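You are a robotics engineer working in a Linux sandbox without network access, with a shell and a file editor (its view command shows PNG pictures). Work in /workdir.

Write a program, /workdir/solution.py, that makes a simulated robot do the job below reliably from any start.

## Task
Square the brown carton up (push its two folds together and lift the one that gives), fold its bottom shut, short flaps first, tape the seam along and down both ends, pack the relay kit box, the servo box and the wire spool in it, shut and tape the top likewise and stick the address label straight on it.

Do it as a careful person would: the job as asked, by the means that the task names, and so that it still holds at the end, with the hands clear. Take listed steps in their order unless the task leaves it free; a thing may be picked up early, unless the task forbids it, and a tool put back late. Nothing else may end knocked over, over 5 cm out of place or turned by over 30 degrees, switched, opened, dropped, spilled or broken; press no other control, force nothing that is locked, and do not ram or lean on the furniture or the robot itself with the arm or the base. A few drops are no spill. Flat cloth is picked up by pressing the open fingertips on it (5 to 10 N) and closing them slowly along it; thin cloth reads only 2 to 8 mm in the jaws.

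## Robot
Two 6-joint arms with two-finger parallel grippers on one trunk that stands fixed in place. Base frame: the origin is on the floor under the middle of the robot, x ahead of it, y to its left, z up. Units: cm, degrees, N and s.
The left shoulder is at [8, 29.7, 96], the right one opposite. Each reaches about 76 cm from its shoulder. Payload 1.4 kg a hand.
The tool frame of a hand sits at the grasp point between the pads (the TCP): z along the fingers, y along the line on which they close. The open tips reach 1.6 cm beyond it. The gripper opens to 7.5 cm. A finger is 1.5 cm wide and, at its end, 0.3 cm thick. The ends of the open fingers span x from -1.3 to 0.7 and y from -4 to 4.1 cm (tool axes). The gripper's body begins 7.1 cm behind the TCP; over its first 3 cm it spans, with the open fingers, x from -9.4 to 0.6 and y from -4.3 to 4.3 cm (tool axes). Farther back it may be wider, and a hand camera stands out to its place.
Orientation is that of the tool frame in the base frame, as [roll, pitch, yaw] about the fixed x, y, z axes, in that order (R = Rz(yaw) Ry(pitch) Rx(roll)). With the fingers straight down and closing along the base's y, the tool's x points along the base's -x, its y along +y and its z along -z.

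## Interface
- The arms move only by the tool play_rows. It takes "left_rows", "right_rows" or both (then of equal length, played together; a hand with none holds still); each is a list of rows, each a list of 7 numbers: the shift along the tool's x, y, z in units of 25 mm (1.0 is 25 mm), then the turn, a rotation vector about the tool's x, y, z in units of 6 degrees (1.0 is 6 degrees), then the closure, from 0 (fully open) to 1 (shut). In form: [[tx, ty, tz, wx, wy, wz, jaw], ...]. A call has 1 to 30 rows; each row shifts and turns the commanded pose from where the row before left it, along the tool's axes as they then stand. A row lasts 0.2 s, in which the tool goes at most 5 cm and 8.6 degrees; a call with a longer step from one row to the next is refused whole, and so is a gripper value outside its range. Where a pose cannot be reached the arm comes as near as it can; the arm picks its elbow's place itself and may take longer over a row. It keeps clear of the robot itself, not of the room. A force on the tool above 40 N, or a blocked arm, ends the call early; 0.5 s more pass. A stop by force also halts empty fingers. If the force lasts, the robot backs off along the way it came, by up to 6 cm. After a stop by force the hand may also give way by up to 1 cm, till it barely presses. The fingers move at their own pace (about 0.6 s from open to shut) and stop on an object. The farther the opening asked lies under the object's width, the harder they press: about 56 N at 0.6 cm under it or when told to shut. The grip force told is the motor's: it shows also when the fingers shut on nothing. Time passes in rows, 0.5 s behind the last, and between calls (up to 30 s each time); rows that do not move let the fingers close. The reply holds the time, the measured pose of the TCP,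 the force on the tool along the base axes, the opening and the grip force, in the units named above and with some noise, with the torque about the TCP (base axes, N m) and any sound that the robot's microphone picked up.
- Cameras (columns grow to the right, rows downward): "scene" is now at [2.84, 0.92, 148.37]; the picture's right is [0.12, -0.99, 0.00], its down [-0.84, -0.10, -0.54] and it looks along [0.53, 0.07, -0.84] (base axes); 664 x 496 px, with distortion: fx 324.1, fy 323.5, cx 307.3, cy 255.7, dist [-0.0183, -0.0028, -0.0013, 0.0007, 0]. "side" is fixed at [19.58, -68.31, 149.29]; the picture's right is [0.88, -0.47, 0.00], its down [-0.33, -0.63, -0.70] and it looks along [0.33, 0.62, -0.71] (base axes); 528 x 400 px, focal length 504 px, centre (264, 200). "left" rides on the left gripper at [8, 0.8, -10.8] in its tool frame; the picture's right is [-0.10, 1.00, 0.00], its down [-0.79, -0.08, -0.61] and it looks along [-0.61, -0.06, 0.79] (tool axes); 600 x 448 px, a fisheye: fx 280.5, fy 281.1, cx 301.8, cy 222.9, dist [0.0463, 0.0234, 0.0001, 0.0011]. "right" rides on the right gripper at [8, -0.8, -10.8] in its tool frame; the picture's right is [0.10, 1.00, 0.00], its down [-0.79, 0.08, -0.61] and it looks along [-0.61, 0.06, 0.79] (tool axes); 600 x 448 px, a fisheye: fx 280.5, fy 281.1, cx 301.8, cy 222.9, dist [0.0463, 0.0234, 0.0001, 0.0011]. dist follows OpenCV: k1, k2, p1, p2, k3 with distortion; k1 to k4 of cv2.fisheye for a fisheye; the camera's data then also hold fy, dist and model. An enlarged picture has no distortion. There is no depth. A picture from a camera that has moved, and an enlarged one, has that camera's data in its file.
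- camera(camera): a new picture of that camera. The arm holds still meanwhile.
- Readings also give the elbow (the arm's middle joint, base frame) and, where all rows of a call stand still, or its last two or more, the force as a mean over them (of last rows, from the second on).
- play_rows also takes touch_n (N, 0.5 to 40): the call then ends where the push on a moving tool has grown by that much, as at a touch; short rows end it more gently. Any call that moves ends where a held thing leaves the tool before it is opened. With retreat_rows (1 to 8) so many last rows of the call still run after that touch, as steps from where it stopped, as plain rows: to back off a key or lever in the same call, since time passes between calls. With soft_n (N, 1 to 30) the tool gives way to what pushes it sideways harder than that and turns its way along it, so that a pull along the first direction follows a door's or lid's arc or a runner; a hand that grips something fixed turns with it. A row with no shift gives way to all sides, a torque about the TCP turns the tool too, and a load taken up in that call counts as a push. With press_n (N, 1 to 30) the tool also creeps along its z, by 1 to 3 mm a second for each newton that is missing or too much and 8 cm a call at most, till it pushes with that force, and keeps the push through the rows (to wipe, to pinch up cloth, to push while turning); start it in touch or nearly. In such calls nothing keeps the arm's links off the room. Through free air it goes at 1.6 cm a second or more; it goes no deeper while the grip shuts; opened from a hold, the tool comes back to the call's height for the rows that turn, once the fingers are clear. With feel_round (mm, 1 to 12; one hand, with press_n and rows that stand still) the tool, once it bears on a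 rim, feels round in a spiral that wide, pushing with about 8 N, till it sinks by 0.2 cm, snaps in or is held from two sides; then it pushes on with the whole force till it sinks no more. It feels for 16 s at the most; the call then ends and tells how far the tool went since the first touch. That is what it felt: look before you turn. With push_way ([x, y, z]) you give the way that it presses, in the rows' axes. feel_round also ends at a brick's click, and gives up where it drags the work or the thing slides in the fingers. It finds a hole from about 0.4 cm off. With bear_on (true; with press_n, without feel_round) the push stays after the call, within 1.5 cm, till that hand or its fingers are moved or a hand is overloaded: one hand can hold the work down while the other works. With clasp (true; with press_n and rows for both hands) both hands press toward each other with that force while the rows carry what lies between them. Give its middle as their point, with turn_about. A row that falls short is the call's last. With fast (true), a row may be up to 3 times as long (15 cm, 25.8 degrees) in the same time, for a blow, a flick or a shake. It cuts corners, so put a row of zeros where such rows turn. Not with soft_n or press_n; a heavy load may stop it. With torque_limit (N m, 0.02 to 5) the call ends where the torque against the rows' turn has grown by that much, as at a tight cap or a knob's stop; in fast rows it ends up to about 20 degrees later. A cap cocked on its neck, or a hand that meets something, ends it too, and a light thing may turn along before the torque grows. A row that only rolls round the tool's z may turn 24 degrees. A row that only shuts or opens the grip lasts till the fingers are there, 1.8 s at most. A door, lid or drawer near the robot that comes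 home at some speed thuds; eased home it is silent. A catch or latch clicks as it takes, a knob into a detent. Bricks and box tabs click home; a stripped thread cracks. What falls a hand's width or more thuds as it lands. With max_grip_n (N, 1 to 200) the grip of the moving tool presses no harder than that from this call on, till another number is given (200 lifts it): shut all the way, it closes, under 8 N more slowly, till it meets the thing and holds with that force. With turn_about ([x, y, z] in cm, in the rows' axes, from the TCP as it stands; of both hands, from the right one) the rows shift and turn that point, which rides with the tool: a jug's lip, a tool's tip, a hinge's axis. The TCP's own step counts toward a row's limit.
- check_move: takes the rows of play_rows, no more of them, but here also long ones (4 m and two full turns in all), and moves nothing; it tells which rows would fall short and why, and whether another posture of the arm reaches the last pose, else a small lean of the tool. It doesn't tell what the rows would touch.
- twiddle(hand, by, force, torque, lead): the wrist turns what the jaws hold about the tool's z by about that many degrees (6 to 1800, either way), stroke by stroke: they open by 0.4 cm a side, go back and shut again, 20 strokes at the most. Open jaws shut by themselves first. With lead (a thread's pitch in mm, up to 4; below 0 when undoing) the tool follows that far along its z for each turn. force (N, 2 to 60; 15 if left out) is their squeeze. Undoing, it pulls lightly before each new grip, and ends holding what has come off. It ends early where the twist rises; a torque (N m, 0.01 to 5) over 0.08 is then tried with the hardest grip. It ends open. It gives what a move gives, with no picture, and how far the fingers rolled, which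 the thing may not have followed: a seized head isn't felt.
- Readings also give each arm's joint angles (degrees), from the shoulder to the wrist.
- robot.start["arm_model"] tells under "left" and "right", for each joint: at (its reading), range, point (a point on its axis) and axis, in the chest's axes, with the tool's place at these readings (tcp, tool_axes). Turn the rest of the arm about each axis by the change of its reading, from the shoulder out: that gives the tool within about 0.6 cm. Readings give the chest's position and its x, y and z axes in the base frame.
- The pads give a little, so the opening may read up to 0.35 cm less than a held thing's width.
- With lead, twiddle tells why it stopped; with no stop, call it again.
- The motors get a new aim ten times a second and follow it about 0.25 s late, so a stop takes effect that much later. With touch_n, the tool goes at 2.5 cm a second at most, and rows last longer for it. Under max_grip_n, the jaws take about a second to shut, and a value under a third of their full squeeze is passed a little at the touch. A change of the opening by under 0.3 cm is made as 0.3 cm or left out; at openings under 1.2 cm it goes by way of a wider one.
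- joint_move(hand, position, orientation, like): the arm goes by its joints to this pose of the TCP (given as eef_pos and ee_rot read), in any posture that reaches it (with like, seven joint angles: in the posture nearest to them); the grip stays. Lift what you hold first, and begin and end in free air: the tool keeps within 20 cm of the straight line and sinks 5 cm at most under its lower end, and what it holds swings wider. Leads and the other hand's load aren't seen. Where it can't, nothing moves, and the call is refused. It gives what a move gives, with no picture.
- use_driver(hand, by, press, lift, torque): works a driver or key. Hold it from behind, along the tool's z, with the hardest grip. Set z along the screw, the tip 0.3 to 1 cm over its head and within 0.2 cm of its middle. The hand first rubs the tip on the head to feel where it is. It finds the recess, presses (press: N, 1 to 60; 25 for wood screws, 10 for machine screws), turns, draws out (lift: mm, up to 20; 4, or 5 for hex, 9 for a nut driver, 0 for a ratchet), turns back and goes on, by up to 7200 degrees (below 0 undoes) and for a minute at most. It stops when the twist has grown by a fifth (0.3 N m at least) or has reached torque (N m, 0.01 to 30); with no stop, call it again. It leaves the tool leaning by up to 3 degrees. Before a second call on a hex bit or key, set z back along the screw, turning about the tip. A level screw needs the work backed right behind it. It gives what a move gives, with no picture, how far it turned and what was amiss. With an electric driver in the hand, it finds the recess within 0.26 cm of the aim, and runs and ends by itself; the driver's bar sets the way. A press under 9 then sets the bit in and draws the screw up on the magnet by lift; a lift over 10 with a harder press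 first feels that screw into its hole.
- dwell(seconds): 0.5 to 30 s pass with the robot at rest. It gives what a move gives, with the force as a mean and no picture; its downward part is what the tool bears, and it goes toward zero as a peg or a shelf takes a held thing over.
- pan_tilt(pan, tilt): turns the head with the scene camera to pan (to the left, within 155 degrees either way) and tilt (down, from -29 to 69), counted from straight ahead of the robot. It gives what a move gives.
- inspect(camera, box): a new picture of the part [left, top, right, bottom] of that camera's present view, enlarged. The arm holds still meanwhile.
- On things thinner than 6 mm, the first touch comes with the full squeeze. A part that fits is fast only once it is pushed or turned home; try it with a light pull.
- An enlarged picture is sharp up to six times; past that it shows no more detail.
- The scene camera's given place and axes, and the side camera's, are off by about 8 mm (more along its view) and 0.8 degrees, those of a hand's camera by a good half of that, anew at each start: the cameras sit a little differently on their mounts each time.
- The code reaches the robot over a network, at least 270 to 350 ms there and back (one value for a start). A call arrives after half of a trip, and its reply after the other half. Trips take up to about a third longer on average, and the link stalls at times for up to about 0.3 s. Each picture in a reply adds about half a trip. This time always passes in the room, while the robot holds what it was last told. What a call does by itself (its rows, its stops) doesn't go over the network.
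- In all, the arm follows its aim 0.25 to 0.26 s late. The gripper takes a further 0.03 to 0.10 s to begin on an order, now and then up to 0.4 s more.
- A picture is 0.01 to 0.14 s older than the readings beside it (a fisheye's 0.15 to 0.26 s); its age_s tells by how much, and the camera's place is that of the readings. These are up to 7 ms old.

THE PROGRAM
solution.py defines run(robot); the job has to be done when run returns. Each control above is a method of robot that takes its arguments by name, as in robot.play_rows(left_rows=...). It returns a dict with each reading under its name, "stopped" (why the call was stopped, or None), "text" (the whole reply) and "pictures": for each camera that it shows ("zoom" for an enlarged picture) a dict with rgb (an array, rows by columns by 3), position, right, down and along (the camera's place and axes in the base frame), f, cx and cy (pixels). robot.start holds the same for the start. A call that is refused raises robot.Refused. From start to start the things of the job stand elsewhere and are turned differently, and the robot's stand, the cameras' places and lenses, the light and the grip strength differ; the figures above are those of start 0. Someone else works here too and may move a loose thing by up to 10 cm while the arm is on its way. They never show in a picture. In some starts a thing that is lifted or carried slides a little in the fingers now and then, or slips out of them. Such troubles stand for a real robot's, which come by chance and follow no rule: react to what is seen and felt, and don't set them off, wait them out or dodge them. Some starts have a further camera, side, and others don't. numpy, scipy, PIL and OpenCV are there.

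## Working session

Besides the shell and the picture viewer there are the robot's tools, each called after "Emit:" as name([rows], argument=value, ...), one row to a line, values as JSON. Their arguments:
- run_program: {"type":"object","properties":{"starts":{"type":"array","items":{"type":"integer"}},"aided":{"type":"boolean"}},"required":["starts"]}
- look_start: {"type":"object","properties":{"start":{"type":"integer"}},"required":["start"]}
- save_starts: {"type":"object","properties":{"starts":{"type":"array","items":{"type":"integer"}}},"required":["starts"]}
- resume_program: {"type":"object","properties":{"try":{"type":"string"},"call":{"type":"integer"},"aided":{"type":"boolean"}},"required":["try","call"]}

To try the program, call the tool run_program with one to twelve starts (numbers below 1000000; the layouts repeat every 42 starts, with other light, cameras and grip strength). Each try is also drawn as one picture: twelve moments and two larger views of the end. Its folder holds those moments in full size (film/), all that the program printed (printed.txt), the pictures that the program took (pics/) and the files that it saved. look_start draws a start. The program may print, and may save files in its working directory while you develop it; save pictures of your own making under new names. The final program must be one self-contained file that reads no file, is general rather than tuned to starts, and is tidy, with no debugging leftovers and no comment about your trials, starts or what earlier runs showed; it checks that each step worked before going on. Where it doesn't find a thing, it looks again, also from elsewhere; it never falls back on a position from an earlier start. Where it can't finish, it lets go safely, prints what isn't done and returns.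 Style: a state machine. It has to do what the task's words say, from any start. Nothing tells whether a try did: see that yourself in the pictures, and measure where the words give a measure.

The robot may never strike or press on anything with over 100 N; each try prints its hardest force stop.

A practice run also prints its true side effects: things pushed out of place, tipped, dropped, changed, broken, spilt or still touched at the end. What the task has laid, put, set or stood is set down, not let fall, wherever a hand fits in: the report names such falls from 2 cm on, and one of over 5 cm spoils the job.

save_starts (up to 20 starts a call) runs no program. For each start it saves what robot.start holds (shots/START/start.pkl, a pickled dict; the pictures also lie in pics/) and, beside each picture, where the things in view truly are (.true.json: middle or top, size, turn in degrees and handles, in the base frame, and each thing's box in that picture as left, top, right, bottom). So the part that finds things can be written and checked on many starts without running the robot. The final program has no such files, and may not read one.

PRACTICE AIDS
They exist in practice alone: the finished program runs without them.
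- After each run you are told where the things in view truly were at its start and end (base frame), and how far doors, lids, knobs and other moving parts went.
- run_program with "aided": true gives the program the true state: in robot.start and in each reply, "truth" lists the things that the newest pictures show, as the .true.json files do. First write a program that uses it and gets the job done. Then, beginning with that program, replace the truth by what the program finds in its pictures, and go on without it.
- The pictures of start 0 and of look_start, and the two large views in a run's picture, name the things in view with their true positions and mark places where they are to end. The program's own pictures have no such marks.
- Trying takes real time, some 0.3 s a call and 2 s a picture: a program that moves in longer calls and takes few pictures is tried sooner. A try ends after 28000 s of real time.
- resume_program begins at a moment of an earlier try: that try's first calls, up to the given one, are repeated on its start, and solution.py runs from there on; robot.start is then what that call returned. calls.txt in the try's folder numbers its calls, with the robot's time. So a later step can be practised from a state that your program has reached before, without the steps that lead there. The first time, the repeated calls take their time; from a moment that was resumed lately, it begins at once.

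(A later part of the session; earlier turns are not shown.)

```bash
cd /workdir; wc -l src/*
```

```text
   130 src/a_geom.py
   138 src/b_arm.py
   195 src/c_motion.py
   187 src/d_shot.py
    95 src/e_carton.py
   149 src/e_fit.py
   150 src/e_things.py
    75 src/f_calibrate.py
   110 src/g_room.py
   257 src/h_plans.py
   269 src/h_tools.py
    38 src/i_eyes.py
   327 src/j_worker.py
   432 src/k_job.py
    42 src/l_run.py
  2594 total
```

```bash
cd /workdir; cat src/k_job.py
```

```text
# ---------------------------------------------------------------- the job

class Job(Worker):
    """The state machine: each state does one step, checks it and names the next state."""

    def __init__(self, robot):
        super().__init__(robot)
        self.bottom_done, self.packer, self.label_twist = False, LEFT, None
        self.drags, self.squeezes, self.refolds, self.regrips, self.shifts = 0, 0, 0, 0, Counter()
        self.to_calibrate = sorted(2 * HANDS)           # each arm has two goes

    def survey(self):
        self.raise_arms()
        shots = self.eyes.calibrate()
        found = {}
        for name, finder in {'carton': find_flat, **FINDERS}.items():
            found[name] = first_found(map(finder, chain(shots, self.views())))
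            if found[name] is None:
                raise Failed('the %s is not to be seen' % name)
        self.carton = Carton(found.pop('carton'), 90, 2)
        self.room.places.update(found)
        shot = max(shots, key=lambda shot: shot.axes[2] @ unit(self.carton.centre - shot.origin))
        known = shot.outline(self.room.boxes()[1:] + [self.carton.hull(), PLATE], 1.2)
        self.room.edge = edge = find_edge(shot, self.carton.centre, known)
        left = rz(edge[2])[:2, 1]
        wall = max([place[:2] @ left + 12 for place in found.values()] + [vec(x, 43) @ left for x in (-15, 15)])
        self.room.places['wall'] = np.r_[edge[:2] + wall * left, edge[2]]
        leaflet = find_leaflet(shot, edge, known)
        if leaflet is not None:
            self.room.places['leaflet'] = leaflet
        self.packer = LEFT if np.mean([found[name][1] for name in ITEMS]) > 0 else RIGHT
        self.raise_arms()
        self.look()
        return 'calibrate'

    def calibrate(self):
        """Measures how far the next arm stands from its readings."""
        if not self.to_calibrate:
            return 'park_gun'
        hand, flat, views = self.to_calibrate.pop(0), self.carton, []
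        for pose in plan_sightings(self.room, flat, hand):
            self.arms.travel({hand: pose}, 0, room=4)
            views.append((self.eyes.from_hand(hand), self.arms.reading(hand)))
        self.raise_arms()
        self.look()
        if np.abs(self.carton.points - flat.points).max() > 1:
            self.to_calibrate.insert(0, hand)
            raise Moved('the carton has been moved')
        errors, self.eyes.hand_mounts[hand], good = find_arm_errors(hand, views, self.carton)
        self.arms.set_errors(hand, errors)
        self.to_calibrate = [other for other in self.to_calibrate if other != hand or not good]
        return 'calibrate'

    # -- squaring up

    def park_gun(self):
        """Lays the gun aside, to make room for the carton and ready for the grip that it is used with."""
        parking = plan_gun_parking(self.room, self.carton)
        if parking is not None and self.gun_home is None:
            self.find('gun')
            self.move_gun(parking)
        return 'square_up'

    def square_up(self):
        flat, room = self.carton, self.room
        if flat.corner > 30:
            return 'stand_up'
        plan = plan_squaring(room, flat)
        outlook = weakest(plan, lambda: plan_standing(room, squared(flat), 5))
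        if not plan or self.drags < 5 and (not outlook or outlook.score < 0.3):
            _, way = first_good(stations(room, flat, SQUARING_PLACE, beside=SQUARING_HANDS),
                                lambda goal: weakest(plan_drag(room, flat, goal), lambda: plan_squaring(room, goal),
                                                     lambda: plan_standing(room, squared(goal), 2)), 1.2)
            if way and (not outlook or way.score > outlook.score + 0.3):
                self.drag(way)
                return 'square_up'
        if not plan:
            raise Failed('there is no room to square the carton up')
        self.lift_fold(plan)
        if self.carton.corner < 30:
            raise Failed('the carton stayed flat')
        return 'stand_up'

    def lift_fold(self, plan):
        """The carton gives only when both fingertips meet the folds between the two boards.

        So they stand on the table: the left ones shut, the right ones opened till the upper finger is as high as its fold."""
        arms, flat = self.arms, self.carton
        along, R = flat.R[:, 0], {hand: plan.poses[hand][0][1] for hand in HANDS}
        tips = {hand: plan.poses[hand][0][0] + R[hand] @ TIP for hand in HANDS}
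        gauge = 1 - ((FOLD_HEIGHT + 0.15 * wrap(-self.squeezes, 3)) / abs(R[RIGHT][2, 1]) - 0.6) / 7.5

        def push(force, tip, down=0):
            forces = {LEFT: 0.9 * force * along - 4 * Z, RIGHT: -force * along - down * Z}
            goals = {hand: pressing(hand, tip_at(at, R[hand]), forces[hand]) for hand, at in ((LEFT, tips[LEFT]), (RIGHT, tip))}
            return arms.play({hand: between(arms.aim[hand], goal, max(4, steps_between(arms.aim[hand], goal, 1.5, 4)))
                              for hand, goal in goals.items()})

        def span():
            return (arms.point(RIGHT) - arms.point(LEFT)) @ along

        arms.travel({hand: tip_at(tips[hand] + 5 * Z, R[hand]) for hand in HANDS}, 1)
        self.still_there()
        self.squeezes += 1
        arms.grip([RIGHT], gauge)
        for below in (0, 0.8, 0.6):
            arms.follow([{hand: tip_at(tips[hand] - below * Z, R[hand]) for hand in HANDS}], step=0.4)
            tips = {hand: vec(*tips[hand][:2], arms.point(hand)[2]) for hand in HANDS}
        push(0, tips[RIGHT] + 0.45 * Z)
        arms.grip([RIGHT], 1)
        arms.shift(RIGHT, -4.8 * along, step=0.5)
        tips = {hand: vec(*arms.point(hand)[:2], tips[hand][2]) for hand in HANDS}
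        push(0, tips[RIGHT] + 1.1 * along + 0.45 * Z)
        arms.grip([RIGHT], gauge)
        push(0, tips[RIGHT] + 1.1 * along, 3)
        fold = tips[RIGHT] + 0.6 * along
        push(8, fold, 3)
        shut = span()
        for force, height in ((13, 0), (15, 1.2), (20, 1.6), (25, 2), (29, 2.4)):
            if not push(force, fold + height * Z) or span() < shut - 3:
                break
        for angle, force in ((22, 18), (33, 12), (45, 7)):
            push(force, fold_arc(flat, fold, [angle])[0])
        opened = span() < shut - 3.2
        if opened:
            for angle, force in ((60, 5), (75, 4), (90, 4), (100, 4), (107, 4)):
                push(force, fold_arc(flat, fold, [angle])[0], 2)
            arms.wait(12)
        back = fold_arc(flat, fold, (90, 75, 60, 45) if opened else (30, 15, 6))
        arms.follow([{LEFT: tip_at(tips[LEFT], R[LEFT]), RIGHT: tip_at(tip + 0.6 * along, R[RIGHT])} for tip in back], step=1)
        arms.follow([{LEFT: tip_at(tips[LEFT] + 2.5 * (Z - 0.7 * along), R[LEFT]),
                      RIGHT: tip_at(back[-1] + 3 * along + 4 * Z, R[RIGHT])}], step=1.5)
        self.raise_arms()
        self.look(squared(flat), flat)

    def drag(self, plan):
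        """Slides the flat carton under two fingertips, making up for what the soft joints leave undone."""
        arms, ahead = self.arms, dict.fromkeys(HANDS, np.zeros(3))

        def above(step, height):
            return {hand: (poses[step][0] + height * Z, poses[step][1]) for hand, poses in plan.poses.items()}

        def pressed(step):
            return {hand: pressing(hand, (p + ahead[hand], R), -7 * Z) for hand, (p, R) in above(step, 0).items()}

        arms.travel(above(0, 4), 1)
        self.still_there()
        self.drags += 1
        arms.follow([above(0, 0.5), pressed(0)], step=0.8)
        goals = {hand: arms.point(hand) + poses[3][0] - poses[0][0] for hand, poses in plan.poses.items()}
        arms.follow([pressed(step) for step in (1, 2, 3)], step=0.8)
        for _ in range(3):
            ahead = {hand: ahead[hand] + np.clip(goals[hand] - arms.point(hand), -1.5, 1.5) * (X + Y) for hand in HANDS}
            arms.follow([pressed(3)], step=0.5)
        arms.follow([above(3, 0.5), above(3, 4)], step=1)
        self.raise_arms()
        self.look(plan.goal, self.carton)

    def stand_up(self):
        """Tips the lying carton so that its working end is on top."""
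        if self.carton.tilt:
            self.by_flaps(self.bring(TIPPING_PLACE, lambda c: plan_standing(self.room, c, 30 if c is self.carton else 2), -0.3))
        if self.carton.tilt:
            raise Failed('the carton did not stand up')
        return 'pick' if self.bottom_done else 'true_up'

    def true_up(self):
        """Bends the corner creases past square until the tube stays square."""
        for seconds in (4, 15, 30):
            off = self.carton.corner - 90
            if abs(off) < 5:
                break
            corner = WIDEST_CORNER + 3 if off < 0 else 60 - off / 2
            plan = self.bring(FLAP_PLACE, lambda c: plan_shear(self.room, c, corner), 0.3, 60)
            self.by_flaps(plan, 7, seconds)
        if abs(self.carton.corner - 90) > 9:
            raise Failed('the carton will not stay square')
        return 'fold_short'

    # -- folding and taping

    def fold_short(self):
        """Folds both short flaps in and pinches them against their walls till they set."""
        for _ in range(2):
            if self.carton.flaps[SHORT].min() > 85 or self.carton.flaps[LONG].max() > 30:
                return 'fold_long'
            plan = self.bring(FLAP_PLACE, lambda c: plan_short(self.room, c), 0.7)
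            self.approach(plan, 1 - PINCH_OPEN / 7.5)
            self.play(plan, range(1, 5), step=1.2)
            self.arms.grip(HANDS, 1 - PINCH_SHUT / 7.5)
            self.arms.wait(30)
            self.arms.grip(HANDS, 1 - PINCH_OPEN / 7.5)
            self.play(plan, [5], step=1.5)
            self.raise_arms()
            self.look(self.carton.folded(SHORT, 90), refolded=True)
        if self.carton.flaps[SHORT].min() < 75:
            raise Failed('a short flap springs back too far')
        return 'fold_long'

    def fold_long(self):
        """Folds one long flap down and holds it till it sets, while the other hand backs the carton."""
        enough = 44 - 4 * self.refolds
        if self.carton.flaps[LONG].min() > enough:
            self.refolds = 0
            return 'fetch_gun'
        self.bring(TAPING_PLACE, lambda c: weakest(plan_long(self.room, c), lambda: plan_tape(self.room, c) or Plan(-0.3, None)))
        walls, arms = facing_walls(self.carton, LONG), self.arms
        hand = RIGHT if self.carton.flaps[walls[RIGHT]] <= enough else LEFT
        poses = plan_long(self.room, self.carton).poses
        arc, backing = poses[hand][:6], poses[OTHER[hand]][6]
        off = backing[0] + 2 * self.carton.outward(walls[OTHER[hand]]), backing[1]
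        arms.travel({hand: arc[0], OTHER[hand]: off}, 1)
        self.still_there()
        arms.line(OTHER[hand], backing, step=0.7)
        force = vec(0, 4, 0)
        for angle in (*range(0, 91, 10), *[90, 100, 108][:1 + self.refolds]):
            axes = self.carton.folded([walls[hand]], angle).axes[4 + walls[hand]] * vec(1, -1, 1)
            tip = flap_arc(self.carton, walls[hand], [angle], LONG_RADIUS)[0]
            arms.line(hand, pressing(hand, tip_at(tip, arc[0][1]), axes @ force), step=0.6)
            force = np.clip(force + 3.5 * (tip - arms.point(hand)) @ axes, (-5, 2, -3), (5, 20, 6))
        arms.wait(25)
        arms.line(OTHER[hand], off, step=0.7)
        arms.line(hand, *arc[:0:-1], step=1.2)
        self.raise_arms()
        self.look(self.carton.folded([walls[hand]], 52), refolded=True)
        if self.carton.flaps[walls[hand]] <= enough:
            self.refolds += 1
            raise Failed('a long flap springs back too far')
        return 'fold_long'

    def fetch_gun(self):
        self.find('gun')
        self.bring(TAPING_PLACE, lambda c: plan_tape(self.room, c), 0.3)
        for _ in range(3):
            plan = plan_gun_grasp(self.room, self.carton, self.room.places['gun'], WORK_GRIP)
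            if plan and plan.score > 0.6:
                self.take_gun(WORK_GRIP)
                self.arms.line(RIGHT, laden(plan.poses[RIGHT][2], WORK_GRIP), step=1.5)
                return 'tape'
            parking = plan_gun_parking(self.room, self.carton)
            if parking is not None:
                self.move_gun(parking)
        raise Failed('the gun cannot be taken in hand')

    def tape(self):
        """The left hand holds the flaps down while the gun runs up the far end, along the seam and down the near end."""
        arms, plan = self.arms, plan_tape(self.room, self.carton)
        if not plan:
            raise Failed('there is no room to tape the carton')
        shut, left = self.carton.folded(WALLS, 90), plan.poses[LEFT]
        stroke = Stroke(arms, self.eyes, shut)
        arms.travel({RIGHT: stroke.command(*GUN_COURSE[0])})
        self.check_hold(RIGHT)
        stroke.go(*GUN_COURSE[0])
        if not stroke.sight() and self.regrips < 2:
            self.regrips += 1
            raise Failed('the gun has slipped in the hand')
        self.regrips = 0
        arms.travel({LEFT: left[0]}, 0)
        self.still_there()
        arms.line(LEFT, left[1], step=0.6)
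        arms.line(LEFT, left[2], pressing(LEFT, left[2], -18 * Z), step=0.4, jaw=0.35, jaws_over=(0, 0.5))
        if arms.point(LEFT)[2] > shut.on_top(0, 0)[2] + 2:
            raise Failed('the long flaps do not close')
        level = stroke.up_far_end()
        arms.line(LEFT, left[2], left[1], step=0.6)
        arms.line(LEFT, left[3], step=1, jaw=1)
        arms.line(LEFT, pressing(LEFT, left[4], -15 * Z), step=0.5)
        finished = stroke.down_near_end(level)
        arms.line(LEFT, left[4], left[3], step=0.6)
        self.raise_arms(LEFT)
        self.set_down(RIGHT)
        self.raise_arms()
        if taped_share(self.look(shut), self.carton) < 0.9 or not finished:
            self.carton = self.carton.folded(LONG, 60)
            raise Failed('the tape is not laid all along')
        return 'return_gun' if self.bottom_done else 'turn_over'

    def turn_over(self):
        """Lays the carton on its side, open end toward the robot."""
        if self.carton.tilt == 0:
            self.by_clasp(self.bring(TIPPING_PLACE, lambda c: abs(c.place[2] + 90) < 25 and plan_clasp(self.room, c, c.but(tilt=-90)), 0.7))
        if self.carton.tilt != -90:
            raise Failed('the carton did not tip over')
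        self.carton, self.bottom_done = self.carton.other_end(), True
        return 'stand_up'

    # -- packing

    def unpacked(self):
        return next((name for name in ITEMS if name not in self.carton.contents), None)

    def take_item(self, name, plan, grip):
        (hand, poses), = plan.poses.items()
        self.take_up(hand, name, grip, poses, grip_width(name, grip))
        self.arms.line(hand, poses[2], step=1.5)
        return hand

    def pick(self):
        name, hand = self.unpacked(), self.packer
        if name is None:
            return 'fold_short'
        self.find(name)
        self.carton = self.carton.facing(PACKING_PLACE[hand][2])
        spots = stations(self.room, self.carton, PACKING_PLACE[hand])[:10]
        if self.shifts[name] < 3 and not any(packing_picks(self.room, spot, name, hand) for spot in spots):
            return 'shift' if any_picks(self.room, None, name) else 'nudge'
        if slots_for(self.carton, name)[0, 1] < 0:
            return 'turn_round'
        plan = self.bring(PACKING_PLACE[hand], lambda c: plan_item(self.room, c, name, hand), 0.3)
        self.take_item(name, plan, plan.goal)
        return 'put'

    def turn_round(self):
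        """Turns the carton so that the next slot comes to the side away from the packing arm, where the hand has room."""
        ideals = [PACKING_PLACE[self.packer] + angle * Z for angle in (180, -180, 140, -140, 110, -110)]
        goals = [goal for ideal in ideals for goal in stations(self.room, self.carton, ideal, 0)[:4]]
        _, plan = first_good(goals, lambda goal: plan_carry(self.room, self.carton, goal))
        if not plan:
            raise Failed('there is no room to turn the carton round')
        self.by_flaps(plan)
        return 'pick'

    def nudge(self):
        """Slides a thing that is hemmed in out into the open."""
        name = self.unpacked()
        (hand, (above, start, end, off)), = self.bring(PACKING_PLACE[self.packer], lambda c: plan_nudge(self.room, c, name), 0.1).poses.items()
        self.arms.travel({hand: above}, 1)
        self.arms.line(hand, start, pressing(hand, start, -5 * Z), pressing(hand, end, -5 * Z), end, off, step=0.6)
        return 'pick'

    def shift(self):
        """Sets a thing that lies badly for packing down in a better spot."""
        name = self.unpacked()
        plan = self.bring(PACKING_PLACE[self.packer], lambda c: plan_shift(self.room, c, name, self.packer), 0.1)
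        grip, spot = plan.goal
        self.shifts[name] += 1
        self.set_down(self.take_item(name, plan, grip), spot)
        self.raise_arms()
        return 'pick'

    def put(self):
        (hand, (name, grip, _)), = self.held.items()
        plan = plan_put(self.room, self.carton, name, hand, grip)
        if not plan:
            raise Failed('there is no room for the %s in the carton' % name)
        self.approach(plan, None)
        self.check_hold(hand)
        self.play(plan, range(1, 5), step=1)
        self.play(plan, [5], step=0.6)
        self.let_go(hand, self.arms.opening(hand) + LET_GO)
        self.play(plan, range(4, -1, -1), step=1.2)
        return 'check_in'

    def check_in(self):
        """Looks into the carton for the thing that was handled last."""
        name = self.unpacked()
        self.raise_arms()
        seen = find_inside(self.look(), self.carton, name)
        if seen is not None:
            slot = min(slots_for(self.carton, name), key=lambda slot: np.linalg.norm(slot - seen))
            self.carton = self.carton.but(contents={**self.carton.contents, name: slot if np.linalg.norm(slot - seen) < 3.5 else seen})
        return 'pick'

    # -- finishing

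    def return_gun(self):
        self.find('gun')
        aim = home = self.gun_home
        for leeway in (1, 1, 1.3, 1.6):
            place = self.room.places['gun']
            if np.linalg.norm(placed(ROLL, place) - placed(ROLL, home)) < 2.5 * leeway and abs(wrap(place[2] - home[2])) < 14 * leeway:
                return 'peel'
            self.move_gun(aim)
            aim = aim + np.clip(wrap(home - self.room.places['gun']), (-2, -2, -10), (2, 2, 10))
        raise Failed('the gun is not back in its place')

    def peel(self):
        self.find('label')
        plan, arms = self.bring(TAPING_PLACE, lambda c: plan_label(self.room, c), 0.4), self.arms
        arms.travel({LEFT: plan.poses[LEFT][0]}, 0.35)
        self.play(plan, (1, 2), step=0.5)
        arms.grip([LEFT], 1)
        self.play(plan, (3, 4, 5), step=0.5)
        self.label_twist, arms.load[LEFT] = plan.goal, in_tool(Grip(np.zeros(3), plan.goal), LABEL_BALLS)
        return 'stick'

    def sticking(self):
        plan = plan_stick(self.room, self.carton, self.label_twist)
        if not plan:
            raise Failed('there is no room to stick the label on')
        return plan.poses[LEFT], plan.poses[RIGHT]

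    def stick(self):
        """Lays the label on the carton, pins its far end and lets go of its near end."""
        arms, (left, right) = self.arms, self.sticking()
        if arms.opening(LEFT) > 0.6:
            return 'smooth'
        arms.travel({LEFT: left[0]})
        if find_label(self.eyes.close_up(placed(FEED_HEIGHT * Z, self.room.places['label']), 14)) is not None:
            arms.load[LEFT] = ()
            return 'peel'
        self.still_there()
        arms.line(LEFT, *left[1:5], step=0.5)
        arms.load[LEFT] = ()
        arms.travel({RIGHT: right[4]}, 1)
        arms.line(RIGHT, right[5], pressing(RIGHT, right[5], -6 * Z), step=0.5)
        arms.line(LEFT, left[5], step=0.15, jaw=0.84, jaws_over=(0, 1))
        arms.line(LEFT, *left[6:], step=0.5)
        arms.line(RIGHT, right[5], right[4], step=0.7)
        return 'smooth'

    def smooth(self):
        """Presses the middle and the near end of the label down."""
        self.raise_arms(LEFT)
        pin, R = self.sticking()[1][5]
        for x in (0, -4):
            spot = pin + (x - PINNING[5][0]) * self.carton.R[:, 0], R
            above = spot[0] + 3 * Z, R
            self.arms.travel({RIGHT: above}, 1)
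            self.arms.line(RIGHT, spot, pressing(RIGHT, spot, -6 * Z), spot, above, step=0.5)
        return 'check_label'

    def check_label(self):
        self.raise_arms()
        label = find_stuck_label(self.look(), self.carton)
        if label is None:
            raise Failed('the label is not to be seen on the carton')
        print('%s: the label is %.0f degrees off the seam.' % ('Done' if abs(label[2]) < 10 else 'Not done', abs(label[2])))
        return None
```

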